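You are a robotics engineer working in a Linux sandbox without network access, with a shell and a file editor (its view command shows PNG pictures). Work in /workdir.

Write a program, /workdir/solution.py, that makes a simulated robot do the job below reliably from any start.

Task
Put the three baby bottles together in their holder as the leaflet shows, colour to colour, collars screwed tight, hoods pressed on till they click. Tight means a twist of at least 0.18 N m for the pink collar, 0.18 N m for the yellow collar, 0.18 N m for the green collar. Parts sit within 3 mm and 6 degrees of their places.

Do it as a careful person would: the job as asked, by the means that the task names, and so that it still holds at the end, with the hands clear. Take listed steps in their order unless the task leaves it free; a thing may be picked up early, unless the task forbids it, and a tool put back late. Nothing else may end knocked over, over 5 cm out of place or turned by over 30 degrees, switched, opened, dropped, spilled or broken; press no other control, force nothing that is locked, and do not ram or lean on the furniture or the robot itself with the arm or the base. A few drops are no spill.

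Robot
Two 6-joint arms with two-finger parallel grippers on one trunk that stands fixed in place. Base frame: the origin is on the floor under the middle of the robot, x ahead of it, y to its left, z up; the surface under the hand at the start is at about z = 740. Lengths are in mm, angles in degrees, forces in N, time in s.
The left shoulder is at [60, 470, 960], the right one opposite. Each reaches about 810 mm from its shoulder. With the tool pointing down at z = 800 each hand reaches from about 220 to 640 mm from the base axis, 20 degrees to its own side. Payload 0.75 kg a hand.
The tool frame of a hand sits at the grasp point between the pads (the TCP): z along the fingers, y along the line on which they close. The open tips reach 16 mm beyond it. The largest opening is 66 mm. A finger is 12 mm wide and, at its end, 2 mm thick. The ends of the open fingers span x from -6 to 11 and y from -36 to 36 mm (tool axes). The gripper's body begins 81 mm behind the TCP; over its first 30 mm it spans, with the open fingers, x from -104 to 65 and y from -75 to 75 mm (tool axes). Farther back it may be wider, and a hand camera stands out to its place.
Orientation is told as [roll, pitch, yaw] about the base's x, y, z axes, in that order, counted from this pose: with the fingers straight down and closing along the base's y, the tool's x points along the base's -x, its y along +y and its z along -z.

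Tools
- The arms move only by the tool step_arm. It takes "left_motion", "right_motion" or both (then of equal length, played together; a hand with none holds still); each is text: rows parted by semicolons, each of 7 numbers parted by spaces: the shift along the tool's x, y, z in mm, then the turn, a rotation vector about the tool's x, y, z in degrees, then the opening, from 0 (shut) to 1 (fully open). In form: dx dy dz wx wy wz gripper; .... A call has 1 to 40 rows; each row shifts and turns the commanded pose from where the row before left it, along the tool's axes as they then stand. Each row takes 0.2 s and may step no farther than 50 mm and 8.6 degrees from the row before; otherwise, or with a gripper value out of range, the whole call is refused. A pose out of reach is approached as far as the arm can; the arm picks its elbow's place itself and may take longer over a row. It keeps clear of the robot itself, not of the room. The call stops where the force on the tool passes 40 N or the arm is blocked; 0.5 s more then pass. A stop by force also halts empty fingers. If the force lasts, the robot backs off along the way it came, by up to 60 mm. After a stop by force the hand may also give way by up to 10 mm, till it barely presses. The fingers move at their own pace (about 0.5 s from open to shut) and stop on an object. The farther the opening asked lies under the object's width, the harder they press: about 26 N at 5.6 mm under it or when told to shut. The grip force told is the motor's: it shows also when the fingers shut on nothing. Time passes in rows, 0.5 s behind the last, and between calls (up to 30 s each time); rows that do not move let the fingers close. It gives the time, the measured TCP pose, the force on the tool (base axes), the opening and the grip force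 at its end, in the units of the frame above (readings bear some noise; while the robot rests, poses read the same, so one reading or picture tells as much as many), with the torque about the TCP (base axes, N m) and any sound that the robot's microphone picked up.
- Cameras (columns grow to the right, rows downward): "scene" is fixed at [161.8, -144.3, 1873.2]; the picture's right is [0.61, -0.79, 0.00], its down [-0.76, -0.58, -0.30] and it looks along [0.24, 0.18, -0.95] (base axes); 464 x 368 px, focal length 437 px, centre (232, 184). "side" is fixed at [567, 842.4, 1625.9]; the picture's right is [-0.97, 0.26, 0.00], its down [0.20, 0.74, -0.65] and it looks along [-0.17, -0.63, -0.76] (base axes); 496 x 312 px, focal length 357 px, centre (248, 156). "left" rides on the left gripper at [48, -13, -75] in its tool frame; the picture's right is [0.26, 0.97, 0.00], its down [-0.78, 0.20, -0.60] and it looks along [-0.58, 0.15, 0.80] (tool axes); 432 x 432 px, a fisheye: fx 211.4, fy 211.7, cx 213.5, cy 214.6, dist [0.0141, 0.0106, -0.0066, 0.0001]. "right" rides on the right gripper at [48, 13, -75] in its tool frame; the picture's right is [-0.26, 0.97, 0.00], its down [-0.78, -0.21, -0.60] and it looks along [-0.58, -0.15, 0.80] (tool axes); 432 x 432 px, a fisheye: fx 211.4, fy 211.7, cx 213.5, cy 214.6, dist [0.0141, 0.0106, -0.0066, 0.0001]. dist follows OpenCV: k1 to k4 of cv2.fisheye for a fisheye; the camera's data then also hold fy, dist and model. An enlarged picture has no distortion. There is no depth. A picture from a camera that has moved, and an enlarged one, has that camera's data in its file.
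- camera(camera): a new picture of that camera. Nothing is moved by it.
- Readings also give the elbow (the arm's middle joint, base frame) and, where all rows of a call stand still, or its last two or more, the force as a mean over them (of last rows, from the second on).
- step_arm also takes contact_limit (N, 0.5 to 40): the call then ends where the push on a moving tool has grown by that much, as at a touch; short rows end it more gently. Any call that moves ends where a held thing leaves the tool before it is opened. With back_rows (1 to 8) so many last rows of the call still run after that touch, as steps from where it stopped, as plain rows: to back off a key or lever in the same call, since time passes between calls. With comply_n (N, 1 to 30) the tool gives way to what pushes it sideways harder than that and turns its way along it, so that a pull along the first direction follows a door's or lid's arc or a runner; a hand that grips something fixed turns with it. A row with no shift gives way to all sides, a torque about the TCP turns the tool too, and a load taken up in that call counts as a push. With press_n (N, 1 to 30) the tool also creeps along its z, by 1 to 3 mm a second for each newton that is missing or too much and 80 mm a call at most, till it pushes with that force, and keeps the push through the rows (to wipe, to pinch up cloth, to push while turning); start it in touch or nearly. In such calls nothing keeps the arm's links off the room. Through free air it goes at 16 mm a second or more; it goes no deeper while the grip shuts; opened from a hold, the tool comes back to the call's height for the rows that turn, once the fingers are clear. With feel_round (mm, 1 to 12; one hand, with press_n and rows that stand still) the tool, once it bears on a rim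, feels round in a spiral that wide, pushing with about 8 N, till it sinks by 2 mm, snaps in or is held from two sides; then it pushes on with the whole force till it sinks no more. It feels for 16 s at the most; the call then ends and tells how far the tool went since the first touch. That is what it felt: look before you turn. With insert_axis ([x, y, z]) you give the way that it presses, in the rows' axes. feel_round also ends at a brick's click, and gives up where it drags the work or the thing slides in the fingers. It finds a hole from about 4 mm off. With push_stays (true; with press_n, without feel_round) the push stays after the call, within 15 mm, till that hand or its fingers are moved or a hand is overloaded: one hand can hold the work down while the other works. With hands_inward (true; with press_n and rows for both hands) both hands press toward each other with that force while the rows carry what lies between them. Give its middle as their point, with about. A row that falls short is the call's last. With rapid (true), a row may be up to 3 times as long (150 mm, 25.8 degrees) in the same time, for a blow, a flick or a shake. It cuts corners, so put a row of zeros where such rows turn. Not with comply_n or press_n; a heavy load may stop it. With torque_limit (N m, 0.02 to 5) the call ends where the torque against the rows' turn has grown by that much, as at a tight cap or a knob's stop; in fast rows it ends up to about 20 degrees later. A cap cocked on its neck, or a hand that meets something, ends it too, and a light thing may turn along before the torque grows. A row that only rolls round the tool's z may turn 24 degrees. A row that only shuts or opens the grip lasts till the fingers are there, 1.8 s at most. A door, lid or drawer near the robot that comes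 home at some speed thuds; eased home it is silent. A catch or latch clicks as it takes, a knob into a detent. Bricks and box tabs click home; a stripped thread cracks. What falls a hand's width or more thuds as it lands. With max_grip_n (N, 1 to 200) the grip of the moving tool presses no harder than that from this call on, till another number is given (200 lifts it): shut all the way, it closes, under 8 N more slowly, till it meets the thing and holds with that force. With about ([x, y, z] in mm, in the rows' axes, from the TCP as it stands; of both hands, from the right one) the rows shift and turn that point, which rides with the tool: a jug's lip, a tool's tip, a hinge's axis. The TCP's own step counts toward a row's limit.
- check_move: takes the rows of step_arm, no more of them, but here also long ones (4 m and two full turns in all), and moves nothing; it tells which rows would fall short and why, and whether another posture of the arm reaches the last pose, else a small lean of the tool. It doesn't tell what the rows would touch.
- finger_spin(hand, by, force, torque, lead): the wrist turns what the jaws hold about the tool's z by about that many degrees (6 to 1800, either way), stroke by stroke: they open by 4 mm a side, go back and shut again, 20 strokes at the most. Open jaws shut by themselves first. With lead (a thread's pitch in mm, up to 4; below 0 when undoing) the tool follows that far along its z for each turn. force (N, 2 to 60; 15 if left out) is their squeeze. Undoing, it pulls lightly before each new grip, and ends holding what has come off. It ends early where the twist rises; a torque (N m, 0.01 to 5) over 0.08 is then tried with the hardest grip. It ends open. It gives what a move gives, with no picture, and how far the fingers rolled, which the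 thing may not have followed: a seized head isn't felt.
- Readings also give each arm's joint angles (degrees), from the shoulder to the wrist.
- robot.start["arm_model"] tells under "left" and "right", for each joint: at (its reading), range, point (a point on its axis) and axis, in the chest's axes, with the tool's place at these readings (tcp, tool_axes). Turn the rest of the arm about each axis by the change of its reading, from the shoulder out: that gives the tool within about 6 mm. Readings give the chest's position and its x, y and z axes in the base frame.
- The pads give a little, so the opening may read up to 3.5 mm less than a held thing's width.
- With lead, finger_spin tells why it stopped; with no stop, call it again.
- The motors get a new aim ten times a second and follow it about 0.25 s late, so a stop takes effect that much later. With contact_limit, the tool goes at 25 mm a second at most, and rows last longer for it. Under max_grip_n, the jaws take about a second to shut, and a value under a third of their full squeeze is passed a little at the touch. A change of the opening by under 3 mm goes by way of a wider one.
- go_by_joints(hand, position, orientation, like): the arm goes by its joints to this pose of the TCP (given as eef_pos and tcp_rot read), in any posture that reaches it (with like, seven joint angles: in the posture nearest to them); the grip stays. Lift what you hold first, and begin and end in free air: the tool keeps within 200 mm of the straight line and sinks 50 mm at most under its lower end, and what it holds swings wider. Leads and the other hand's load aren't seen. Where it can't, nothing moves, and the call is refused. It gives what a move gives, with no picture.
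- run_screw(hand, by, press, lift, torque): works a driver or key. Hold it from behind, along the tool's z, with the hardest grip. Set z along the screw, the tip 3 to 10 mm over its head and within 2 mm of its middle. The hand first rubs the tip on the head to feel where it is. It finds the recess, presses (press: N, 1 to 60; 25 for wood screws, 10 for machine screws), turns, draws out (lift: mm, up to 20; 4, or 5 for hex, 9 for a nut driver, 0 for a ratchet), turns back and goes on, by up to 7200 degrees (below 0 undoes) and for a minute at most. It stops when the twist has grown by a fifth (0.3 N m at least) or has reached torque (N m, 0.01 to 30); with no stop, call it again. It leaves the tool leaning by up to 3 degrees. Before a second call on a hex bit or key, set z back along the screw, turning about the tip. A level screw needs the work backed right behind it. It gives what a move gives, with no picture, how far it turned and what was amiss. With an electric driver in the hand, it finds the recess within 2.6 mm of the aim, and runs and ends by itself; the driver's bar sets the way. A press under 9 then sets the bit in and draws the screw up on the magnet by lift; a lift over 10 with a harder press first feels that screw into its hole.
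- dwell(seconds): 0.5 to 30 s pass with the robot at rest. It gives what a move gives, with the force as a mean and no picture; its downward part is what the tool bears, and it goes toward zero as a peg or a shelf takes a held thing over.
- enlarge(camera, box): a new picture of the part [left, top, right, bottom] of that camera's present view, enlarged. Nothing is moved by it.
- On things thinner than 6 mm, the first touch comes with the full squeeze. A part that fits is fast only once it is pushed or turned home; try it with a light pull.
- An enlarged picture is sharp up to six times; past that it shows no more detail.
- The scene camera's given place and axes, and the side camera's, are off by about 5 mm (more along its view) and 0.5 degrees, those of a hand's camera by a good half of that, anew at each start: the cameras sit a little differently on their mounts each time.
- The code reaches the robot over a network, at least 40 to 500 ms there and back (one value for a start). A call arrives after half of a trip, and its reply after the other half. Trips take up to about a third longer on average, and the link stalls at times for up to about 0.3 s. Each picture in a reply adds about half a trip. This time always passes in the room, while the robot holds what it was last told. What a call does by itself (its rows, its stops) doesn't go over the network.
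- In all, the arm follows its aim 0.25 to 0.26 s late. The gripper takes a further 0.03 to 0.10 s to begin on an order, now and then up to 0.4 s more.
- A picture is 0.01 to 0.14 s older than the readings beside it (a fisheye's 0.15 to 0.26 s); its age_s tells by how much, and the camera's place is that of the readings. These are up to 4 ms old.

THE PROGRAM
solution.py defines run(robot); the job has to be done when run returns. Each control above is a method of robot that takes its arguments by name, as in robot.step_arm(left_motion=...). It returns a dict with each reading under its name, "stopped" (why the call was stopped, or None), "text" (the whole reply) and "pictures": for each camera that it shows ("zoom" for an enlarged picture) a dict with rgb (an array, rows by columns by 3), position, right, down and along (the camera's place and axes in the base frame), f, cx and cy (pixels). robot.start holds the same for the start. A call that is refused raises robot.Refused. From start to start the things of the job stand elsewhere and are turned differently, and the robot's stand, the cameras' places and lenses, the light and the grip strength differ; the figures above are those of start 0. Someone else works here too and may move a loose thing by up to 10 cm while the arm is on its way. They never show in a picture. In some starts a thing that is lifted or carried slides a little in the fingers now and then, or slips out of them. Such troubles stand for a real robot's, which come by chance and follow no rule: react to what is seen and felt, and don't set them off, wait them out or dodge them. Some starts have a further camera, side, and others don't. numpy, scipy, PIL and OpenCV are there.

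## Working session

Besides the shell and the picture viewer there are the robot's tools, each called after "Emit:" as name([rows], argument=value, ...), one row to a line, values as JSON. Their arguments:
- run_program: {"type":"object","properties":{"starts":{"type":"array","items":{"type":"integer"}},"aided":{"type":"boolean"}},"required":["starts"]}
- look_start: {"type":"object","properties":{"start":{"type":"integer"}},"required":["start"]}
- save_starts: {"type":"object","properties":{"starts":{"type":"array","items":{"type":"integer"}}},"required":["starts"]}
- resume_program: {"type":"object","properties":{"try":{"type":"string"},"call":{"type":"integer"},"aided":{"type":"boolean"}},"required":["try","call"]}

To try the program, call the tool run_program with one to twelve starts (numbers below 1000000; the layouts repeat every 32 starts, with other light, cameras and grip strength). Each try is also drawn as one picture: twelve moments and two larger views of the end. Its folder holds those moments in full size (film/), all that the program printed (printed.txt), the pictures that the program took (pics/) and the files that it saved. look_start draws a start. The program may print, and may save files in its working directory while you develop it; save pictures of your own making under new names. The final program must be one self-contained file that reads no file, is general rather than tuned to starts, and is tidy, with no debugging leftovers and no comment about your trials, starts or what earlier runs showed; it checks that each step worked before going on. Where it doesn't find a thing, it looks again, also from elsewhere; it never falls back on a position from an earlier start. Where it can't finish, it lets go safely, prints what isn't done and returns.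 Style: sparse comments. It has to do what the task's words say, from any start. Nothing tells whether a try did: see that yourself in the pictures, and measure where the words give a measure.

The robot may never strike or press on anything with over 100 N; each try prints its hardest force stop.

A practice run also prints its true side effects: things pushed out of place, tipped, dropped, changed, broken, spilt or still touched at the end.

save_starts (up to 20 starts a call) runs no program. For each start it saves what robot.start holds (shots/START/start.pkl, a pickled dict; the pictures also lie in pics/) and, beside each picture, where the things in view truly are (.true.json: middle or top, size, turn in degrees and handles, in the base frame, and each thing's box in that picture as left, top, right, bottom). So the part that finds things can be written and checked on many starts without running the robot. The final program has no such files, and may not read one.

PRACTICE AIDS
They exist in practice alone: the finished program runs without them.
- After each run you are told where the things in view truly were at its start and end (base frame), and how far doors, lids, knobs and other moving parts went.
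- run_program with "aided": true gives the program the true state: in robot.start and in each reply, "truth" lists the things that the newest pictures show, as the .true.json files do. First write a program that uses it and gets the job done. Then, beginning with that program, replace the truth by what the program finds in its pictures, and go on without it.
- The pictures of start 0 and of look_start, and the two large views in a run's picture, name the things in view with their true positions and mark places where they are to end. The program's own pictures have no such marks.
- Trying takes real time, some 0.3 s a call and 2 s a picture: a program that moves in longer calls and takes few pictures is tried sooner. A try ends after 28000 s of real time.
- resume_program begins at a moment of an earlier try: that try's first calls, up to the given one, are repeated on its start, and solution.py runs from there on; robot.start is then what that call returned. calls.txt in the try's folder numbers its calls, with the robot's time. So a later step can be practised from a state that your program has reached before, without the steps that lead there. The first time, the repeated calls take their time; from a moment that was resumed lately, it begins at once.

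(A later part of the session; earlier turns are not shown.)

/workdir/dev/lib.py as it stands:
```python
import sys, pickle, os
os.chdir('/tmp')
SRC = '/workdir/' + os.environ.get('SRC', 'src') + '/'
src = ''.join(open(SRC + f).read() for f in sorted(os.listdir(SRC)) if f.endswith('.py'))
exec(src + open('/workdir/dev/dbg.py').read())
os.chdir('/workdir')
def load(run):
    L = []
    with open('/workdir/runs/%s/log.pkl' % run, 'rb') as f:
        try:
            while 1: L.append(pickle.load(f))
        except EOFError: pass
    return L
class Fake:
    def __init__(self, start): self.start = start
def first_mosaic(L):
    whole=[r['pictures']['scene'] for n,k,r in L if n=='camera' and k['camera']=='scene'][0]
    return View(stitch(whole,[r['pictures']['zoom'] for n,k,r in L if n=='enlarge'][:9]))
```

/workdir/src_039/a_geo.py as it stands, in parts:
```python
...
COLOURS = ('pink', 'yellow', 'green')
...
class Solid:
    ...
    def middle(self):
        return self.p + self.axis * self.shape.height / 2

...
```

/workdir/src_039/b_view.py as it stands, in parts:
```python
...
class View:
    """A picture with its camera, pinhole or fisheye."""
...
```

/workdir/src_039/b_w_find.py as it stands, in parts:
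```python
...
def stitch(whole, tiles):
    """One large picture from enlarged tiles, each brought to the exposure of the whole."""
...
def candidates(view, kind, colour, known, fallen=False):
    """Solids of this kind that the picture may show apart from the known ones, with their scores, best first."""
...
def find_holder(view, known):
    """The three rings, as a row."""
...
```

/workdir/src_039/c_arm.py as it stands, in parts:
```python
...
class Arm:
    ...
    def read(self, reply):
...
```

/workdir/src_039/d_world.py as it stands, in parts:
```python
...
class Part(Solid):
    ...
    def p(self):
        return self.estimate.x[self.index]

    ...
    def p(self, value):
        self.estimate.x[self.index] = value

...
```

View /workdir/runs/039_start362/film.png

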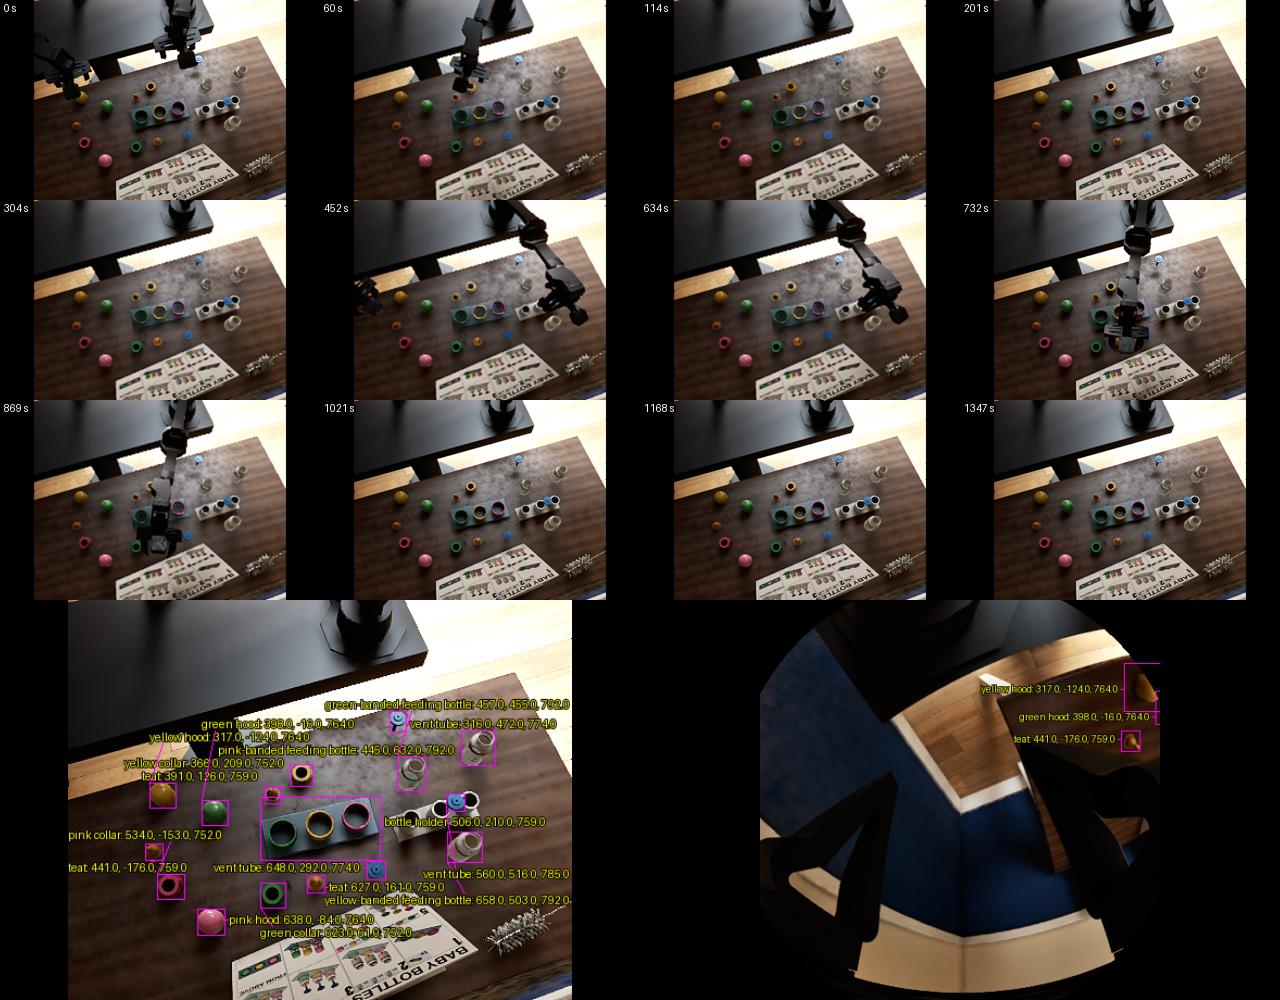

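```bash
cd /workdir; ls runs/039_start362 runs/039_start362/pics | head -60; cut -c1-200 runs/039_start362/printed.txt | head -20; head -40 runs/039_start362/calls.txt | cut -c1-160
```

```text
runs/039_start362:
calls.txt
film
film.png
pics
printed.txt
solution.py

runs/039_start362/pics:
000_left.json
000_left.png
000_right.json
000_right.png
000_scene.json
000_scene.png
000_side.json
000_side.png
005_scene.json
005_scene.png
006_zoom.json
006_zoom.png
007_zoom.json
007_zoom.png
008_zoom.json
008_zoom.png
009_zoom.json
009_zoom.png
010_zoom.json
010_zoom.png
011_zoom.json
011_zoom.png
012_zoom.json
012_zoom.png
013_zoom.json
013_zoom.png
014_zoom.json
014_zoom.png
017_right.json
017_right.png
020_right.json
020_right.png
023_right.json
023_right.png
028_left.json
028_left.png
030_left.json
030_left.png
033_left.json
033_left.png
036_left.json
036_left.png
039_scene.json
039_scene.png
040_zoom.json
040_zoom.png
041_zoom.json
041_zoom.png
042_zoom.json
042_zoom.png
043_zoom.json
Trying again: the left arm was stopped: stopped in row 40 (left hand): the arm was blocked; the commanded pose is now the measured one.
Trying again: the left arm was stopped: stopped in row 40 (left hand): the arm was blocked; the commanded pose is now the measured one.
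Trying again: the bottle isn't where it was.
Trying again: the left arm was stopped: stopped in row 40 (left hand): the arm was blocked; the commanded pose is now the measured one.
Trying again: the left arm was stopped: stopped in row 33 (left hand): the arm was blocked; the commanded pose is now the measured one.
Planning anew: the bottle needs a closer look.
Trying again: the left arm was stopped: stopped in row 40 (left hand): the arm was blocked; the commanded pose is now the measured one.
Planning anew: the bottle needs a closer look.
Trying again: the bottle isn't where it was.
Trying again: the right arm was stopped: stopped in row 35 (right hand): the force on the tool passed its limit at 40 N (the readings are from after the stop); the commanded pose is now the measured o
Trying again: the right arm was stopped: stopped in row 35 (right hand): the force on the tool passed its limit at 40 N (the readings are from after the stop); the commanded pose is now the measured o
Trying again: the right arm was stopped: stopped in row 4 (right hand): the force on the tool passed its limit at 40 N (the readings are from after the stop); the commanded pose is now the measured on
Trying again: the left hand is blocked.
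Trying again: the left arm was stopped: stopped in row 13 (left hand): the arm was blocked; the commanded pose is now the measured one.
Trying again: the bottle isn't where it was.
Trying again: the right arm was stopped: stopped in row 35 (right hand): the force on the tool passed its limit at 40 N (the readings are from after the stop); the commanded pose is now the measured o
Trying again: the bottle isn't where it was.
Trying again: the bottle isn't where it was.
Trying again: the left arm was stopped: stopped in row 40 (left hand): the arm was blocked; the commanded pose is now the measured one.
Trying again: the bottle isn't where it was.
1 7.6 s step_arm
2 12.8 s step_arm
3 12.9 s camera
4 13.1 s enlarge
5 13.2 s enlarge
6 13.3 s enlarge
7 13.4 s enlarge
8 13.5 s enlarge
9 13.6 s enlarge
10 13.8 s enlarge
11 13.9 s enlarge
12 14.0 s enlarge
13 33.1 s step_arm
14 33.2 s camera
15 40.8 s step_arm
16 40.9 s camera
17 46.3 s step_arm
18 46.4 s camera
19 51.6 s step_arm
20 60.3 s step_arm
21 60.4 s camera
22 64.6 s step_arm
23 64.7 s camera
24 71.0 s step_arm
25 71.1 s camera
26 76.6 s step_arm
27 76.7 s camera
28 83.7 s step_arm
29 83.8 s camera
30 83.9 s enlarge
31 84.0 s enlarge
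32 84.2 s enlarge
33 84.3 s enlarge
34 84.4 s enlarge
35 84.5 s enlarge
36 84.7 s enlarge
37 84.8 s enlarge
38 84.9 s enlarge
39 92.9 s step_arm
40 93.0 s camera
```

```bash
cd /workdir; sed -n 140,360p src/d_world.py
```

```text
            return []
        centre, along = np.mean(rings, 0), unit(max((a - b for a in rings for b in rings), key=norm))
        return [Solid('plate', None, centre + along * a + np.cross(UP, along) * b)
                for a in np.linspace(-115, 115, 9) for b in (-28, 28)]

    def ground(self, without=(), added=()):
        solids = [part for part in self.standing() if part not in without]
        return Ground(solids + self.plate() + list(added), self.clutter.height())

    def finished(self):
        """The bottles as they will stand in the end."""
        return [Solid(kind, None, stack[0].p + UP * SEATS[kind].height)
                for stack in self.stacks for kind in ('bottle', 'hood')]

    def loosen(self, parts, together, each=0.0):
        """Admit that these parts may have been pushed sideways."""
        if parts:
            level = np.eye(3)[:2]
            ways = np.vstack([np.tile(level * together, len(parts)), block_diag(*[level * each] * len(parts))])
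            self.estimate.loosen(np.concatenate([part.index for part in parts]), ways)

    def place_view(self, view, source):
        view.p, view.R, _ = source.camera(self.estimate.x[source.index])

    def find_fingers(self, arm, view):
        """Calibrate the camera's place on the gripper by the fingertips in its picture."""
        estimate, index = self.estimate, arm.index[14:20]
        before, information = estimate.x.copy(), np.linalg.inv(estimate.P)
        for reach in FAR_REACHES:
            self.place_view(view, arm)
            p, R = arm.pose()
            rows = (finger_edges(arm.width).reshape(-1, 3) @ R.T).reshape(-1, 9) + np.r_[p, np.zeros(6)]
            X, uv, n = view.contour(rows)
            offset, strength, slope = view.edges(X, uv, n, 'black', reach)
            J = np.zeros((len(X), len(before)))
            J[:, index] = -np.c_[slope @ R, np.radians(np.cross(X - view.p, slope)) @ R]
            x, H, misfit = robust_step(J, offset, strength * 0.5, information, information @ (before - estimate.x), reach)
            estimate.x += x
        support = np.mean(strength * (np.abs(misfit) < 1.2))
        note('fingers', arm.side, round(support, 2), np.round(estimate.x[index], 2))  #DBG
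        if support > 0.55:
            estimate.P = np.linalg.inv(H)
        else:
            estimate.x[:] = before
        return support > 0.55

    def rough_turn(self, view, parts):
        """The turn of the camera that best lays the coloured parts over their colours."""
        spots = {'ring': (31, 37), 'collar': (19, 24), 'hood': (15, 35), 'vent': (13, 62)}
        best = np.zeros(3)
        around = heading(np.arange(0, 360, 45))
        marks = [(part.tint, part.p + (around * spots[part.kind][0] + UP * spots[part.kind][1]) @ part.R.T)
                 for part in parts if part.kind in spots]
        maps = {tint: cv2.GaussianBlur(likeness(view.rgb, tint), (0, 0), 2) for tint, _ in marks}
        for step, count in ((1.5, 6), (0.5, 3)):
            turns = best + step * np.array(list(itertools.product(range(-count, count + 1), repeat=3)))
            back, score = turn(-turns), -0.01 * norm(turns) ** 2
            for tint, X in marks:
                uv = view.project(np.einsum('kij,nj->kni', back, X - view.p) + view.p)
                score = score + sample(maps[tint], uv).sum(1)
            best = turns[np.argmax(score)]
        return best

    def adjust(self, view, source, parts, others, reaches, first_turn):
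        """Fit the estimate to the parts' edges in one picture; gives the information and each part's support."""
        estimate, size = self.estimate, len(self.estimate.x)
        before = estimate.x.copy()
        information = np.zeros((size + 6 + len(parts),) * 2)
        information[:size, :size] = np.linalg.inv(estimate.P)
        extra = np.arange(size, len(information))
        play = CAMERA_PLAY if isinstance(source, Arm) else CAMERA_PLAY / 4
        information[extra, extra] = 1 / np.r_[play, np.full(len(parts), 0.3)] ** 2
        wobble = np.r_[np.zeros(3), first_turn]
        for reach in reaches:
            eye, R, ways = source.camera(estimate.x[source.index])
            view.p, view.R = eye + wobble[:3], turn(wobble[3:]) @ R
            blocks, owners = [], []
            for i, part in enumerate(parts):
                X, uv, n = view.outline(part, others)
                if len(X) >= 12:
                    offset, strength, slope = view.edges(X, uv, n, part.tint, reach, view.is_smooth(part))
                    J = np.zeros((len(X), len(information)))
                    J[:, size:size + 6] = -np.c_[slope, np.radians(np.cross(X - view.p, slope))]
                    J[:, source.index] = J[:, size:size + 6] @ ways
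                    J[:, part.index], J[:, size + 6 + i] = slope, 1
                    blocks.append(np.c_[J, offset, strength, strength * point_weight(len(X))])
                    owners += [i] * len(X)
            if not blocks:
                return None, {}
            rows, owners = np.vstack(blocks), np.array(owners)
            pull = information @ np.r_[before - estimate.x, -wobble, np.zeros(len(parts))]
            x, H, misfit = robust_step(rows[:, :-3], rows[:, -3], rows[:, -1], information, pull, reach)
            estimate.x += x[:size]
            wobble += x[size:size + 6]
        eye, R, _ = source.camera(estimate.x[source.index])
        view.p, view.R = eye + wobble[:3], turn(wobble[3:]) @ R
        on_edge = rows[:, -2] * (np.abs(misfit) < 1.2)
        return H, {parts[i]: on_edge[owners == i].mean() for i in set(owners)}

    def observe(self, view, source, hiding=()):
        """Update the estimate from one picture, and note in it how well it bears out each part."""
        estimate, doubt = self.estimate, source.doubt()
        self.place_view(view, source)
        others = self.standing() + list(hiding)
        parts = [part for part in self.standing() if view.pixel_size(part.middle) < 3.6]
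        first_turn = self.rough_turn(view, parts) if doubt > 1.2 else np.zeros(3)
        reaches = (9, 7, 5, 3, 2, 2) if doubt > 0.4 else (6, 4, 2, 2)
        before, view.placed, view.support = estimate.x.copy(), doubt < 0.6, {}
        for _ in range(3):
            H, support = self.adjust(view, source, parts, others, reaches, first_turn)
            view.support.update(support)
            parts = [part for part in support if support[part] > 0.4]
            if len(parts) == len(support) and len(parts) >= (4 if doubt > 1.2 else 1):
                estimate.P, view.placed = np.linalg.inv(H)[:len(before), :len(before)], True
                break
            estimate.x[:] = before
        else:
            self.place_view(view, source)
        note('seen', round(doubt, 2), view.placed, ' '.join('%s%s:%d' % ((k.colour or ' ')[0], k.kind[0], v * 100) for k, v in view.support.items()))  #DBG

    def in_plain_view(self, view, part, hiding):
        if view.pixel_size(part.middle) > 1.5:
            return False
        whole = part.shape.outline((view.p - part.p) @ part.R, max(1.2, 2.5 * view.pixel_size(part.middle)))
        return len(view.outline(part, self.standing() + hiding)[0]) > 0.6 * len(whole)

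    def search(self, view, source, hiding=(), fallen=False, least=0.42):
        """Look for the lost parts in a picture."""
        lost = [part for part in self.having('lost') if part.kind != 'ring']
        wanted = [(part.kind, part.colour) for part in lost]
        found = find_parts(view, wanted, self.standing() + list(hiding), self.refuted, fallen, least)
        for solid in found:
            part = min((part for part in self.having('lost') if (part.kind, part.colour) == (solid.kind, solid.colour)),
                       key=lambda part: norm(part.p - solid.p))
            part.votes, part.examined, part.shunned, part.stopovers = np.zeros(3), solid.lean < 0.1, (), 0
            part.put(solid, [12, 12, 0.8 if part.examined else 3])
            note('found', part, part.p, round(part.lean))  #DBG
        if found:
            self.observe(view, source, hiding)

    def digest(self, view, source, hiding):
        self.observe(view, source, hiding)
        if not view.placed:
            return
        missed = [part for part in self.having('loose')
                  if view.support.get(part, 1) < 0.25 and self.in_plain_view(view, part, hiding)]
        for part in missed:
            note('missed', part, part.p, part.missed)  #DBG
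            part.state, part.missed = 'lost', part.missed + 1
        self.search(view, source, hiding)
        for part in self.parts:
            if part in missed and part.missed < 2:
                part.state = 'loose'
            elif part in missed and part.state == 'lost':
                self.lose(part)
            if view.support.get(part, 0) > 0.4:
                part.missed = 0
        self.clutter.add(view, self.standing() + hiding, self.plate())
        for part in self.having('loose'):
            if part.kind == 'bottle' and view.support.get(part, 0) > 0.4:
                part.votes += band_votes(view, part, self.standing() + hiding)

    def find_held(self, arm, view):
        """See how the held part lies in the fingers; it may have slid or swung between the pads."""
        last, R, others = arm.load(), arm.pose()[1], self.standing()
        options = dict(pivot=GRIPS[last.kind].height, frame=R)
        pivot = grip_point(last)
        fits = [fit([view], last, others, [1.5, 0.5, 1], [0.7, 1, 0.7], (6, 4, 2, 2), **options)]
        for x, z, swing in SLIDES:
            T = turn(R[:, 1] * swing)
            guess = last.at(pivot + T @ (last.p - pivot) + R @ [x, 0, z], T @ last.R)
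            fits.append(fit([view], guess, others, [4, 0.7, 4], [1.5, 6, 1.5], (10, 7, 5, 3, 2, 2), **options))
        # a pose that hides a part of the outline must not gain by that
        lengths = np.array([len(view.outline(solid, others)[0]) + 1 for solid, _ in fits])
        worth = [(support - 0.35) * length / lengths[0] - 0.004 * norm(grip_point(solid) - pivot)
                 - 0.002 * angle(solid.axis, last.axis) for (solid, support), length in zip(fits, lengths)]
        worth[0] += 0.03
        best, support = fits[np.argmax(worth)]
        firm = fits[0]; note('held %.2f %.2f' % (firm[1], support), firm[0].p - last.p, turn_of(align(last.axis, firm[0].axis)), best.p - firm[0].p, turn_of(align(firm[0].axis, best.axis)))  #DBG
        if support > 0.3:
            arm.set_hold(best)
        return arm.load()

    def look(self, arm):
        view = View(self.robot.camera(camera=arm.side)['pictures'][arm.side])
        arm.knows_fingers = arm.knows_fingers or (not arm.held and self.find_fingers(arm, view))
        self.place_view(view, arm)
        arm.cover(view)
        self.digest(view, arm, [self.find_held(arm, view)] if arm.held else [])
        sketch(view, self.standing() + ([arm.load()] if arm.held else []), arm.side)  #DBG
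        return view

    def look_from_above(self):
        """Take in the whole table with the scene camera."""
        whole = self.robot.camera(camera='scene')['pictures']['scene']
        rows, columns = (np.linspace(0, size, TILES + 1).astype(int).tolist() for size in whole['rgb'].shape[:2])
        boxes = [[columns[j], rows[i], columns[j + 1], rows[i + 1]] for i in range(TILES) for j in range(TILES)]
        view = View(stitch(whole, [self.robot.enlarge(camera='scene', box=box)['pictures']['zoom'] for box in boxes]))
        hiding = [arm.load() for arm in self.arms if arm.held]
        self.observe(view, self.scene, hiding)
        self.follow_holder(view, self.scene)
        for part in self.having('loose'):
            if view.support.get(part, 1) < 0.3:
                part.state = 'lost'
        self.search(view, self.scene, hiding, fallen=True, least=0.3)
        sketch(view, self.standing(), 'scene', 1)  #DBG
        return view

    def follow_holder(self, view, source):
        """Find the holder if it isn't where it was thought to be, and take its bottles along."""
        if all(stack[0].state == 'fitted' and view.support.get(stack[0], 1) > 0.3 for stack in self.stacks):
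            return
        for stack, ring in zip(self.stacks, find_holder(view, self.having('loose'))):
            for part in stack:
                part.put(ring if part is stack[0] else part.at(np.r_[ring.p[:2], part.p[2]]), [1, 1, 0.4], 'fitted')
            self.loosen(stack, 12)
        self.observe(view, source)
```

```bash
cd /workdir; cat src/b_w_find.py; cat runs/039_start362/pics/006_zoom.json; cat dev/replay.py | head -40
```

```text
# ---------------------------------------------------------------- finding things

CELL, TILES = 2.5, 3
AREA = np.stack(np.meshgrid(np.arange(190, 800, CELL), np.arange(-520, 880, CELL), [0.0], indexing='ij'), -1)[:, :, 0]
FALLEN_LEANS = {'vent': (75, 162), 'teat': (111,), 'hood': (90, 180), 'collar': (90, 180), 'bottle': (90,)}
BAND_HUES = unit(np.array([[0.27, -0.22, -0.05], [0.18, 0.08, -0.26], [-0.15, 0.25, -0.10]]))


def sample(image, uv):
    uv = uv.astype(np.float32)
    return cv2.remap(image, uv[..., 0].copy(), uv[..., 1].copy(), cv2.INTER_LINEAR)


def stitch(whole, tiles):
    """One large picture from enlarged tiles, each brought to the exposure of the whole."""
    rgb = cv2.resize(whole['rgb'], None, fx=TILES, fy=TILES)
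    for tile in tiles:
        s = TILES * whole['f'] / tile['f']
        place = np.array([[s, 0, TILES * whole['cx'] - 0.5 - s * (tile['cx'] - 0.5)],
                          [0, s, TILES * whole['cy'] - 0.5 - s * (tile['cy'] - 0.5)]])
        coarse = cv2.warpAffine(rgb, place, tile['rgb'].shape[1::-1], flags=cv2.WARP_INVERSE_MAP)
        shares = np.linspace(2, 98, 25)
        curve = np.interp(np.arange(256), *(np.r_[0, np.percentile(image, shares), 255] for image in (tile['rgb'], coarse)))
        cv2.warpAffine(curve.astype(np.uint8)[tile['rgb']], place, rgb.shape[1::-1], rgb, borderMode=cv2.BORDER_TRANSPARENT)
    return dict(whole, rgb=rgb, f=TILES * whole['f'], cx=TILES * whole['cx'], cy=TILES * whole['cy'])


def from_above(view, image, z):
    uv = view.project(AREA + UP * z)
    return sample(image, uv) * view.sees(uv)


def disc(radius):
    size = 2 * int(radius / CELL) + 1
    kernel = cv2.getStructuringElement(cv2.MORPH_ELLIPSE, (size, size)).astype(np.float32)
    return kernel / kernel.sum()


def silhouette(view, solids, rim=0):
    mask, around = np.zeros_like(view.blind), heading(np.arange(0, 360, 20))
    for solid in solids:
        circles = [view.project(solid.p + (around * r + UP * z) @ solid.R.T) for r, z in solid.shape.profile]
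        for pair in zip(circles, circles[1:]):
            if view.sees(np.vstack(pair)).any():
                cv2.fillConvexPoly(mask, cv2.convexHull(np.round(np.vstack(pair).clip(-999, 9999)).astype(np.int32)), 1)
    return cv2.dilate(mask, np.ones((2 * rim + 1,) * 2, np.uint8)) > 0


def resting_poses(kind, leans, step=20):
    """The turn of a part, and the height of its middle, as it touches the table at these leans."""
    shape, poses = SHAPES[kind], []
    r, z = shape.profile.T
    for lean in leans:
        height = np.max(r * np.sin(np.radians(lean)) + (shape.height / 2 - z) * np.cos(np.radians(lean)))
        poses += [(rot_z(a) @ rot_y(lean), height) for a in (range(0, 360, step) if lean % 180 else (0,))]
    return poses


def resting(model, middle, R):
    return model.at(middle - R[:, 2] * model.shape.height / 2, R)


def slide(view, tinted, solid, reach=20.0):
    """Shift solid on the table to where its outline best parts the tint from the rest; gives that contrast."""
    X, uv, n = view.outline(solid, [])
    if len(X) < 12:
        return 0.0
    steps = np.arange(-reach, reach + 1, 2.5)
    shifts = np.array(list(itertools.product(steps, steps, [0.0])))
    moved = view.project(solid.middle + shifts)[:, None] - view.project(solid.middle) + uv
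    depth = max(1.2, 2.5 / view.pixel_size(solid.middle))
    inner, outer = sample(tinted, moved - depth * n), sample(tinted, moved + depth * n)
    contrast = ((inner - outer) / (inner + outer + 0.15)).mean(1)
    solid.p = solid.p + shifts[contrast.argmax()]
    return contrast.max()


def fullness(view, solid):
    """Near 1 where the solid's top is as open or as closed as its kind should be."""
    if solid.kind not in ('hood', 'collar') or solid.axis[2] < 0.8:
        return 1.0
    around, top = heading(np.arange(0, 360, 30)), solid.p + solid.axis * (solid.shape.height - 1)
    middle, rim = (np.percentile(sample(view.rgb, view.project(top + r * around)[None])[0].max(1), share)
                   for r, share in ((8, 25), (18.5, 60)))
    closed = ramp(middle / (rim + 0.01), 0.4, 0.7)
    return 0.3 + 0.7 * (closed if solid.kind == 'hood' else 1 - closed)


def propped(views, solid, others):
    """The fit of a part that may rest on or lean against something."""
    solid, support = fit(views, solid, others, 6, 10, FAR_REACHES, GRIPS[solid.kind].height)
    return solid, support * (-3 < solid.skin(3)[:, 2].min() - TABLE < 16)


def candidates(view, kind, colour, known, fallen=False):
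    """Solids of this kind that the picture may show apart from the known ones, with their scores, best first."""
    shape = SHAPES[kind]
    model = Solid(kind, colour, np.zeros(3))
    light = view.rgb.max(2) ** (2 if kind == 'bottle' else 1)
    tinted = likeness(view.rgb, model.tint) * light * ~silhouette(view, known, 1) * (view.blind == 0)
    poses = resting_poses(kind, FALLEN_LEANS[kind]) if fallen else [(np.eye(3), shape.height / 2)]
    plan = from_above(view, tinted, TABLE + (poses[0][1] if fallen else 0.7 * shape.height))
    blobs = cv2.filter2D(plan, -1, disc(shape.radius)) - cv2.filter2D(plan, -1, disc(2 * shape.radius))
    peaks = np.argwhere((blobs > 0.02) & (blobs == ndimage.maximum_filter(blobs, int(2 * shape.radius / CELL))))
    found = []
    for i, j in sorted(peaks, key=lambda k: -blobs[tuple(k)])[:6 if fallen else 24]:
        guesses = [resting(model, AREA[i, j] + UP * (TABLE + z), R) for R, z in poses]
        contrasts = [slide(view, tinted, guess, 30 if fallen else 20) for guess in guesses]
        for k in np.argsort(contrasts)[::-1][:3]:
            if contrasts[k] > 0.12:
                solid, support = fit([view], guesses[k], known, [4, 4, 0.5], [1, 1, 10] if fallen else 0, (4, 3, 2, 2))
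                if support < 0.6 and not fallen and kind in GRIPS:
                    solid, support = max((solid, support), propped([view], solid, known),
                                         key=lambda item: item[1] - 0.12 * (item[0] is not solid))
                shown = ramp(view.sees(view.project(solid.skin(10))).mean(), 0.4, 0.8)
                contrast = max(slide(view, tinted, solid, 0), 0)
                found.append((shown * support * np.sqrt(contrast) * fullness(view, solid), solid))
    return sorted(found, key=lambda item: -item[0])


def apart(a, b):
    return norm(a.middle - b.middle) > 0.85 * (a.shape.radius + b.shape.radius)


def find_holder(view, known):
    """The three rings, as a row."""
    rings = [candidates(view, 'ring', colour, known)[:3] for colour in COLOURS]
    best = 0.0, []
    for row in itertools.product(*rings):
        a, b, c = sorted((ring.p for _, ring in row), key=lambda p: norm(p - sum(ring.p for _, ring in row) / 3))
        if abs(norm(b - c) - 2 * RING_PITCH) < 12 and norm((b + c) / 2 - a) < 8:
            best = max(best, (sum(score for score, _ in row), [ring for _, ring in row]), key=lambda item: item[0])
    return best[1]


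def alike(a, b):
    return a.kind == b.kind and norm(a.middle - b.middle) < 15 and angle(a.axis, b.axis) < 25


def find_parts(view, wanted, known, refuted, fallen, least):
    """Solids for as many of the wanted (kind, colour) pairs as the picture shows; refuted finds count for less."""
    wanted, found = list(wanted), []
    offers = [(score * (0.8 if lying else 1) * 0.6 ** sum(alike(solid, ghost) for ghost in refuted), solid)
              for key in sorted(set(wanted), key=str) for lying in {False, fallen}
              for score, solid in candidates(view, *key, known, lying)]
    for score, solid in sorted(offers, key=lambda item: -item[0]):
        if score > least and (solid.kind, solid.colour) in wanted and all(apart(solid, other) for other in found + known):
            wanted.remove((solid.kind, solid.colour))
            found.append(solid)
    return found


def band_votes(view, bottle, others):
    """How much the bottle's band looks like each colour, set against the white wall below it."""
    eye = (view.p - bottle.p) @ bottle.R
    around = heading(bearing(eye) + np.arange(-45, 46, 5)) * bottle.shape.radius
    band, wall = (bottle.p + (around + UP * z) @ bottle.R.T for z in (np.mean(bottle.shape.band), 52))
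    clear = view.sees(view.project(band)) & view.sees(view.project(wall))
    for other in others:
        if other is not bottle:
            clear &= ~other.hides(band, view.p) & ~other.hides(wall, view.p)
    band, wall = (sample(view.rgb, view.project(X)[None])[0] for X in (band, wall))
    hue = band / (band.sum(1, keepdims=True) + 0.05) - wall / (wall.sum(1, keepdims=True) + 0.05)
    hue = (hue - hue.mean(1, keepdims=True))[clear & (wall.sum(1) > 0.5)]
    return (ramp(norm(hue), 0.02, 0.15)[:, None] * ramp(unit(hue) @ BAND_HUES.T, 0.6, 0.95)).sum(0) / len(around)
{"position": [766.4, 117.7, 1771.0], "right": [0.306, 0.952, 0.0], "down": [0.8961, -0.288, -0.3378], "along": [-0.3216, 0.1033, -0.9412], "f": 1250.3, "cx": 699.0, "cy": 554.4, "age_s": 0.035}# exec this; replay(run, n) runs the present src on the log's first n calls and gives the Job
exec(open('/workdir/dev/lib.py').read())
class End(BaseException): pass
class Log:
    Refused=type("Refused",(Exception,),{})
    def __init__(s,L,n): s.start=L[0][2]; s.L=L[1:n+1]
    def __getattr__(s,name):
        def call(**k):
            if not s.L or s.L[0][0]!=name: raise End
            Tap.n+=1; r=s.L.pop(0)[2]; Tap.truth=r.get('truth') or Tap.truth; return r
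        return call
_sketch=sketch; sketch=lambda *a:None
def replay(run,n):
    Tap.n=0; job=Job(Log(load(run),n))
    try: job.run()
    except End: pass
    print('replayed to',Tap.n); return job
def ground_picture(w):
    g=w.ground(); return np.dstack([g.clutter-740,(g.clutter-740)*3,(g.tight-740)*3]).clip(0,255)[::-1,::-1].astype(np.uint8)
```

```bash
cd /workdir; cat src/b_view.py; sed -n 76,135p src/a_geo.py
```

```text
# ---------------------------------------------------------------- pictures

FAR_REACHES = (14, 10, 7, 5, 3, 2, 2)


def likeness(c, tint):
    """How much RGB values (0 to 1) look like a tint, from 0 to 1."""
    R, G, B = c[..., 0], c[..., 1], c[..., 2]
    S = R + G + B + 0.06
    if tint == 'white':
        return ramp(np.ptp(c, axis=-1) / S, 0.23, 0.14) * ramp(S, 0.5, 0.9)
    if tint == 'wood':
        return ramp((R - B) / S, 0.12, 0.2)
    S = S * (1 - 0.5 * ramp(c.max(-1), 0.85, 1.0))  # colours fade where they are overexposed
    if tint == 'green':
        return ramp((G - np.maximum(R, B)) / S, 0.0, 0.06)
    if tint == 'blue':
        return ramp((B - R) / S, 0.13, 0.22)
    if tint == 'pink':
        return ramp((R - G) / S, 0.06, 0.12) * ramp((B - G) / (np.abs(R - G) + 0.02), -0.22, 0.03)
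    if tint == 'yellow':
        return ramp((G - B) / S, 0.14, 0.21) * ramp((R - G) / S, -0.06, 0.0)
    if tint == 'amber':
        return ramp((G - B) / S, 0.12, 0.18) * ramp((R - G) / S, 0.02, 0.07) * ramp(R, 0.15, 0.35)
    return ramp(c.max(-1), 0.3, 0.18) * ramp(np.ptp(c, axis=-1), 0.09, 0.05)


def brightened(rgb):
    """A dark picture brought to the usual level, with its hues and highlights kept."""
    light, (h, w) = rgb.max(2, keepdims=True), rgb.shape[:2]
    gain = float(np.clip(0.255 / (np.median(light[h // 6:-h // 3, w // 6:-w // 6]) + 1e-3), 1, 3.2))
    return rgb * gain / (1 + (gain - 1) * light)


class View:
    """A picture with its camera, pinhole or fisheye."""

    def __init__(self, picture):
        self.rgb = brightened(picture['rgb'].astype(np.float32) / 255)
        self.p = np.array(picture['position'], float)
        u, _, vt = np.linalg.svd(np.array([picture['right'], picture['down'], picture['along']], float).T)
        self.R = u @ vt
        self.dist = picture.get('dist')
        self.f = np.array([picture['f'], picture.get('fy', picture['f'])])
        self.c = np.array([picture['cx'], picture['cy']]) - (0.5 if self.dist is None else 0.0)
        self.placed, self.support = False, {}
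        self.blind = np.zeros(self.rgb.shape[:2], np.uint8)
        if self.dist is not None:
            self.blind[:] = 1
            cv2.circle(self.blind, (int(self.c[0]), int(self.c[1])), int(self.f[0] * 1.08), 0, -1)

    def project(self, X):
        c = (X - self.p) @ self.R
        if self.dist is None:
            return c[..., :2] / np.maximum(c[..., 2:], 1e-3) * self.f + self.c
        r = norm(c[..., :2])[..., None] + 1e-9
        t = np.minimum(np.arctan2(r, c[..., 2:]), 1.6)
        return c[..., :2] / r * t * np.polyval([*self.dist[::-1], 1], t * t) * self.f + self.c

    def sees(self, uv):
        h, w = self.blind.shape
        u, v = np.clip(uv[..., 0], 0, w - 1).astype(int), np.clip(uv[..., 1], 0, h - 1).astype(int)
        return (u > 2) & (v > 2) & (u < w - 4) & (v < h - 4) & (self.blind[v, u] == 0)

    def pixel_size(self, X):
        return norm(X - self.p) / self.f[0]

    def contour(self, rows):
        """Pixels and outward picture normals of outline rows."""
        X = rows[:, :3]
        uv = self.project(X)
        n = unit(self.project(X + 0.1 * unit(rows[:, 3:6])) - uv)[:, ::-1] * [1, -1]
        outward = self.project(X + 0.1 * unit(rows[:, 6:])) - uv
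        return X, uv, n * np.sign(np.sum(n * outward, 1))[:, None]

    def outline(self, solid, others):
        step = max(1.2, 2.5 * self.pixel_size(solid.middle))
        rows = solid.shape.outline((self.p - solid.p) @ solid.R, step)
        rows = (rows.reshape(-1, 3) @ solid.R.T).reshape(-1, 9) + np.r_[solid.p, np.zeros(6)]
        rows = rows[self.sees(self.project(rows[:, :3]))]
        sight = unit(solid.middle - self.p)
        for other in [solid] + [o for o in others if o is not solid]:
            offset = other.middle - self.p
            if len(rows) and norm(np.cross(offset, sight)) < solid.shape.span * 1.6 + other.shape.span:
                rows = rows[~other.hides(rows[:, :3], self.p)]
        return self.contour(rows)

    def is_smooth(self, solid):
        """Whether the solid shows so large and plain that the first edge from inside is its outline."""
        return solid.kind == 'hood' and solid.lean < 45 and self.pixel_size(solid.middle) < 0.75

    def edges(self, X, uv, n, tint, reach, smooth=False):
        """For each contour point: pixels to the nearest fitting edge, its strength, and pixels per mm."""
        s = np.arange(-reach - 2, reach + 2.01, 0.5)
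        line = (uv[:, None] + s[None, :, None] * n[:, None]).astype(np.float32)
        c = np.clip(cv2.remap(self.rgb, line[..., 0], line[..., 1], cv2.INTER_CUBIC), 0, 1)
        s, inner, outer = s[4:-4], c[:, :-8], c[:, 8:]
        step = norm(c[:, 6:-2] - c[:, 2:-6])
        contrast = step / (0.15 + (inner + outer).mean(2))
        score = np.minimum(contrast, 0.5 + 0.1 * contrast) * np.exp(-0.5 * (s / reach) ** 2)
        if smooth:
            passed = np.pad(np.cumsum(np.maximum(contrast - 0.1, 0), 1), ((0, 0), (8, 0)))[:, :-8]
            score *= (0.05 + np.maximum(likeness(inner, tint), ramp(inner.min(2), 0.6, 0.75))) * np.exp(-passed / 0.5)
        else:
            glare = ramp(outer.sum(2) / (inner.sum(2) + 0.01), 0.9, 0.6) if tint == 'white' else 0
            score *= (0.05 + likeness(inner, tint)) * (1.15 - likeness(outer, tint) * (1 - glare))
        peak = (step[:, 1:-1] >= step[:, :-2]) & (step[:, 1:-1] > step[:, 2:])
        score = score[:, 1:-1] * peak
        k, i = np.arange(len(uv)), score.argmax(1)
        a, b, c = step[k, i], step[k, i + 1], step[k, i + 2]
        offset = s[i + 1] + 0.5 * np.clip(0.5 * (a - c) / (a - 2 * b + c - 1e-9), -0.5, 0.5)
        slope = np.stack([np.sum((self.project(X + 0.05 * e) - uv) * n, 1) / 0.05 for e in np.eye(3)], 1)
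        return offset, ramp(score[k, i], 0.02, 0.15), slope


def robust_step(J, offset, weight, information, pull, reach):
    """One Gauss-Newton step that discounts stray edges; gives the step, the information and the misfits."""
    x = np.zeros(J.shape[1])
    for scale in (reach, reach / 2, reach / 4):
        misfit = offset - J @ x
        w = weight / (1 + (misfit / max(scale, 0.8)) ** 2) ** 2
        H = J.T @ (J * w[:, None]) + information
        x = np.linalg.solve(H, J.T @ (w * offset) + pull)
    return x, H, offset - J @ x


def point_weight(count):
    """Errors along one outline are alike, so many points count for no more than a few dozen."""
    return min(1.0, 40 / count) / 0.4 ** 2


def fit(views, solid, others, shift, tilt=0.0, reaches=(8, 5, 3, 2, 2), pivot=None, frame=np.eye(3)):
    """Move a copy of solid onto its edges, about as far as shift (mm) and tilt (degrees) allow in frame's axes.

    Gives the copy and the share of its outline that lies on edges.
    """
    solid = solid.at(solid.p)
    pivot = solid.shape.height / 2 if pivot is None else pivot
    information = block_diag(*(frame / (np.ones(3) * sigma + 1e-3) ** 2 @ frame.T for sigma in (shift, tilt)), 10.0)
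    total, count = np.zeros(7), None
    for reach in reaches:
        centre = solid.p + solid.axis * pivot
        found = []
        for view in views:
            X, uv, n = view.outline(solid, others)
            if len(X) > 5:
                offset, strength, slope = view.edges(X, uv, n, solid.tint, reach, view.is_smooth(solid))
                found.append(np.c_[slope, np.radians(np.cross(X - centre, slope)), np.ones(len(X)), offset, strength])
        if not found:
            return solid, 0.0
        J, offset, strength = np.split(np.vstack(found), [7, 8], axis=1)
        offset, strength, count = offset[:, 0], strength[:, 0], count or len(J)
        x, _, misfit = robust_step(J, offset, strength * point_weight(len(J)), information, -information @ total, reach)
        total[:6] += x[:6]
        solid.R = turn(x[3:6]) @ solid.R
        solid.p = centre + x[:3] - solid.axis * pivot
    return solid, np.sum(strength * (np.abs(misfit) < 1.2)) / max(count, len(J))


class Filter:
    """One Gaussian estimate of all calibrations and of the parts' places."""

    def __init__(self):
        self.x, self.P = np.zeros(0), np.zeros((0, 0))

    def add(self, value, sigma):
        index = len(self.x) + np.arange(len(sigma))
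        self.x = np.r_[self.x, np.zeros(len(sigma))]
        self.P = np.pad(self.P, (0, len(sigma)))
        self.reset(index, value, sigma)
        return index

    def reset(self, index, value, sigma):
        self.x[index] = value
        self.P[index, :] = self.P[:, index] = 0
        self.P[index, index] = np.square(sigma)

    def loosen(self, index, ways):
        """Admit unknown motion of the entries; each row of ways is one way of moving."""
        self.P[np.ix_(index, index)] += ways.T @ ways
def bearing(v):
    return np.degrees(np.arctan2(v[..., 1], v[..., 0]))


def eased(count):
    """Shares of a way, one a row, that start and end gently."""
    return (1 - np.cos(np.pi * np.arange(1, count + 1) / count))[:, None] / 2


class Shape:
    """A solid of revolution; the profile (r, z) runs from the axis outward, up and back, and its wall may bear a band."""

    def __init__(self, profile, band=()):
        self.band = band
        self.profile = p = np.array(profile, float)
        self.sides = np.roll(p, -1, 0) - p
        self.normals = unit(self.sides[:, ::-1] * [1, -1])
        self.radius, self.height = p.max(0)
        self.span = np.hypot(self.radius, self.height / 2)
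        mask = np.zeros((int(self.height * 4) + 9, int(self.radius * 4) + 9), np.uint8)
        corners = np.where(p[:, :1] == 0, p - [2, 0], p) + [0, 1]
        cv2.fillPoly(mask, [np.round(corners * 64).astype(np.int32)], 1, shift=4)
        self.mask = cv2.erode(mask, np.ones((3, 3), np.uint8)) > 0
        self.skin = np.vstack([heading(np.linspace(0, 360, int(3 * r) + 2)) * r + UP * z for a, side in zip(p, self.sides)
                               for r, z in np.linspace(a, a + side, int(norm(side) / 2) + 2)])

    def contains(self, P):
        i = np.clip((P[..., 2] + 1) * 4 + 0.5, 0, self.mask.shape[0] - 1).astype(int)
        j = np.clip(np.hypot(P[..., 0], P[..., 1]) * 4 + 0.5, 0, self.mask.shape[1] - 1).astype(int)
        return self.mask[i, j]

    def outline(self, eye, step):
        """Rows of point, tangent and outward normal along the contours seen from eye."""
        rho, facing = np.hypot(eye[0], eye[1]) + 1e-6, np.arctan2(eye[1], eye[0])
        rows = []
        for (r, z), side, before, n in zip(self.profile, self.sides, np.roll(self.normals, 1, 0), self.normals):
            if r > 0 and before[0] * n[1] > before[1] * n[0]:
                a = np.linspace(0, 2 * np.pi, max(12, int(2 * np.pi * r / step)), endpoint=False)
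                sight = np.c_[rho * np.cos(a) - r, np.full(len(a), eye[2] - z)]
                a = a[(sight @ before) * (sight @ n) < 0] + facing
                c, s, one, m = np.cos(a), np.sin(a), np.ones(len(a)), before + n
                rows.append(np.c_[r * c, r * s, z * one, -s, c, 0 * one, m[0] * c, m[0] * s, m[1] * one])
            count = int(norm(side) / step + 0.5)
            if n[0] > 0.05 and count:
                limb = (n[0] * r - n[1] * (eye[2] - z)) / (n[0] * rho)
                q = [r, z] + side * ((np.arange(count) + 0.5) / count)[:, None]
                for a in facing + np.arccos(limb) * np.array([1, -1]) if abs(limb) < 1 else ():
                    plane = np.array([[np.cos(a), np.sin(a), 0], UP])
                    rows.append(np.c_[q @ plane, np.tile(np.r_[side @ plane, n @ plane], (count, 1))])
        for z, inward in zip(self.band, (1, -1)):
            a = np.arange(-np.pi / 2, np.pi / 2, step / self.radius)
            a = a[np.ptp(self.band) * (rho * np.cos(a) - self.radius) > 0.4 * step * norm(eye - UP * z)] + facing
            around = heading(np.degrees(a))
            rows.append(np.c_[around * self.radius + UP * z, np.cross(UP, around), np.tile(UP * inward, (len(a), 1))])
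        return np.vstack(rows)


SHAPES = {
    'ring': Shape([(0, 12), (33, 12), (33, 36.5), (32, 37.8), (29, 37.8), (27.8, 36.2), (27.8, 13), (0, 13)]),
    'plate': Shape([(0, 0), (24, 0), (24, 12), (0, 12)]),
```

```bash
cd /workdir; cat > /tmp/r362.py <<'E'
exec(open('/workdir/dev/lib.py').read())
import json,glob
from PIL import Image
def pic(f):
    d=json.load(open(f[:-4]+'.json')); d['rgb']=np.array(Image.open(f).convert('RGB')); return d
run=sys.argv[1]
fs=sorted(glob.glob('runs/%s/pics/*.png'%run))
fs=[f for f in fs if not f.split('/')[-1].startswith('000')]
i=[k for k,f in enumerate(fs) if 'scene' in f][0]
view=View(stitch(pic(fs[i]),[pic(f) for f in fs[i+1:i+10]]))
Image.fromarray((view.rgb*255).astype(np.uint8)).save('/tmp/mos.png')
rings=find_holder(view,[])
print([r.p.round() for r in rings])
for kind,col in [('bottle',None),('vent',None),('teat',None)]+[(k,c) for k in ('collar','hood') for c in COLOURS]:
    for lying in (False,True):
        print(kind,col,lying,[(round(s,2),tuple(so.middle.round().astype(int).tolist()),round(so.lean)) for s,so in candidates(view,kind,col,rings,lying)[:6] if s>0.2])
E
OMP_NUM_THREADS=1 python3 /tmp/r362.py 039_start362 | sed 's/np.float64//g'; for f in $(ls runs/039_start362/pics/*_left.json runs/039_start362/pics/*_right.json | sort | head -40); do python3 -c "
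import json,sys; d=json.load(open('$f')); print('$f'[-14:], d['position'], d['along'])"; done
```

```text
[array([489., 295., 740.]), array([482., 208., 740.]), array([476., 121., 740.])]
bottle None False [((0.56), (634, 500, 792), 0)]
bottle None True []
vent None False [((0.66), (625, 290, 774), 0), ((0.57), (290, 470, 774), 0), ((0.45), (533, 518, 774), 0)]
vent None True [((0.32), (610, 302, 775), 162), ((0.32), (613, 293, 775), 162), ((0.31), (271, 495, 775), 162), ((0.31), (268, 496, 775), 162), ((0.3), (274, 492, 775), 163), ((0.3), (610, 300, 775), 162)]
teat None False [((0.43), (417, -178, 759), 0), ((0.22), (603, 160, 759), 0), ((0.2), (366, 124, 759), 0)]
teat None True [((0.24), (412, -181, 752), 111), ((0.23), (349, 212, 752), 111)]
collar pink False [((0.62), (511, -154, 752), 0)]
collar pink True [((0.27), (506, -160, 752), 179), ((0.26), (615, -84, 752), 180)]
collar yellow False [((0.55), (341, 207, 752), 0)]
collar yellow True [((0.26), (355, 206, 767), 89), ((0.22), (289, -131, 767), 91), ((0.21), (287, -128, 767), 91)]
collar green False [((0.53), (599, 60, 752), 0)]
collar green True [((0.35), (600, 61, 752), 179), ((0.21), (605, 55, 767), 90), ((0.2), (607, 57, 767), 89)]
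hood pink False [((0.84), (615, -84, 764), 0)]
hood pink True [((0.75), (617, -80, 764), 179), ((0.36), (615, -83, 766), 91), ((0.33), (615, -83, 766), 91), ((0.33), (519, -145, 764), 179), ((0.3), (514, -148, 766), 91), ((0.26), (515, -150, 767), 91)]
hood yellow False [((0.79), (292, -127, 764), 0)]
hood yellow True [((0.74), (299, -123, 764), 180), ((0.54), (300, -123, 766), 89), ((0.51), (293, -126, 766), 91), ((0.33), (348, 206, 765), 179), ((0.22), (349, 204, 767), 90), ((0.21), (349, 205, 766), 89)]
hood green False [((0.75), (374, -18, 764), 0)]
hood green True [((0.69), (603, 62, 764), 176), ((0.68), (380, -16, 764), 179), ((0.41), (375, -17, 766), 91), ((0.4), (374, -17, 766), 91), ((0.28), (602, 62, 767), 91), ((0.27), (602, 62, 767), 91)]
/000_left.json [353.3, 280.6, 1153.4] [0.5662, 0.1583, -0.8089]
000_right.json [297.2, -58.6, 1058.2] [0.5681, -0.1615, -0.807]
017_right.json [373.3, -125.3, 1019.6] [0.5377, -0.3254, -0.7778]
020_right.json [371.1, -81.2, 1013.5] [0.0202, 0.7787, -0.627]
023_right.json [345.2, -218.1, 1025.6] [0.5743, 0.256, -0.7775]
/028_left.json [357.5, 222.1, 1023.0] [0.5489, -0.2388, -0.8011]
/030_left.json [341.5, 43.6, 1020.4] [0.6272, 0.1782, -0.7582]
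/033_left.json [424.7, 427.3, 1020.4] [0.3589, -0.5805, -0.7309]
/036_left.json [345.0, 479.8, 1026.0] [0.5578, 0.2262, -0.7986]
051_right.json [383.7, -84.2, 1023.3] [0.5571, -0.2798, -0.7819]
054_right.json [368.7, -42.5, 1015.0] [-0.0006, 0.777, -0.6296]
057_right.json [345.3, -179.5, 1025.0] [0.5567, 0.3026, -0.7736]
/062_left.json [708.9, 492.4, 881.3] [0.9654, -0.194, -0.1745]
/065_left.json [673.7, 528.2, 918.4] [-0.1306, -0.5747, -0.8078]
073_right.json [282.3, -35.2, 924.0] [-0.1963, 0.7507, -0.6308]
/078_left.json [274.0, 923.4, 988.4] [-0.5436, 0.5412, -0.6417]
087_right.json [282.8, -36.8, 923.3] [-0.1932, 0.7504, -0.632]
/090_left.json [412.3, 112.2, 985.0] [0.1178, -0.2791, -0.953]
110_right.json [384.7, -120.5, 1025.5] [0.5386, -0.305, -0.7854]
113_right.json [366.3, -81.0, 1014.4] [0.0311, 0.7797, -0.6254]
115_right.json [344.3, -216.8, 1026.3] [0.5714, 0.2639, -0.777]
/119_left.json [154.6, 912.5, 1182.8] [-0.062, 0.6487, -0.7586]
/121_left.json [151.1, 913.0, 1183.6] [-0.0686, 0.6485, -0.7581]
134_right.json [385.5, -121.4, 1025.6] [0.5364, -0.3103, -0.7848]
137_right.json [366.8, -80.8, 1014.7] [0.0242, 0.7798, -0.6254]
139_right.json [342.7, -217.0, 1025.9] [0.5734, 0.2637, -0.7757]
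/142_left.json [140.6, 910.9, 1191.3] [-0.0689, 0.661, -0.7472]
/145_left.json [132.0, 912.1, 1191.4] [-0.0789, 0.6608, -0.7465]
/148_left.json [114.6, 916.6, 1187.8] [-0.0918, 0.6503, -0.7541]
/150_left.json [106.0, 913.7, 1195.4] [-0.1116, 0.662, -0.7412]
163_right.json [384.4, -84.3, 1024.6] [0.5554, -0.2765, -0.7843]
166_right.json [367.4, -40.1, 1014.5] [-0.0019, 0.7777, -0.6287]
168_right.json [345.4, -180.6, 1026.1] [0.5581, 0.3039, -0.7722]
/171_left.json [101.0, 912.4, 1198.8] [-0.1184, 0.6689, -0.7339]
/173_left.json [96.3, 912.8, 1198.4] [-0.1246, 0.6661, -0.7353]
/176_left.json [89.4, 914.0, 1197.6] [-0.1474, 0.6577, -0.7387]
/179_left.json [76.0, 914.8, 1200.3] [-0.1403, 0.6657, -0.7329]
/184_left.json [611.4, 625.1, 1098.0] [-0.4517, 0.3631, -0.8149]
/186_left.json [612.9, 625.7, 1093.7] [-0.4577, 0.3578, -0.814]
/188_left.json [613.0, 626.4, 1100.2] [-0.4485, 0.3545, -0.8205]
```

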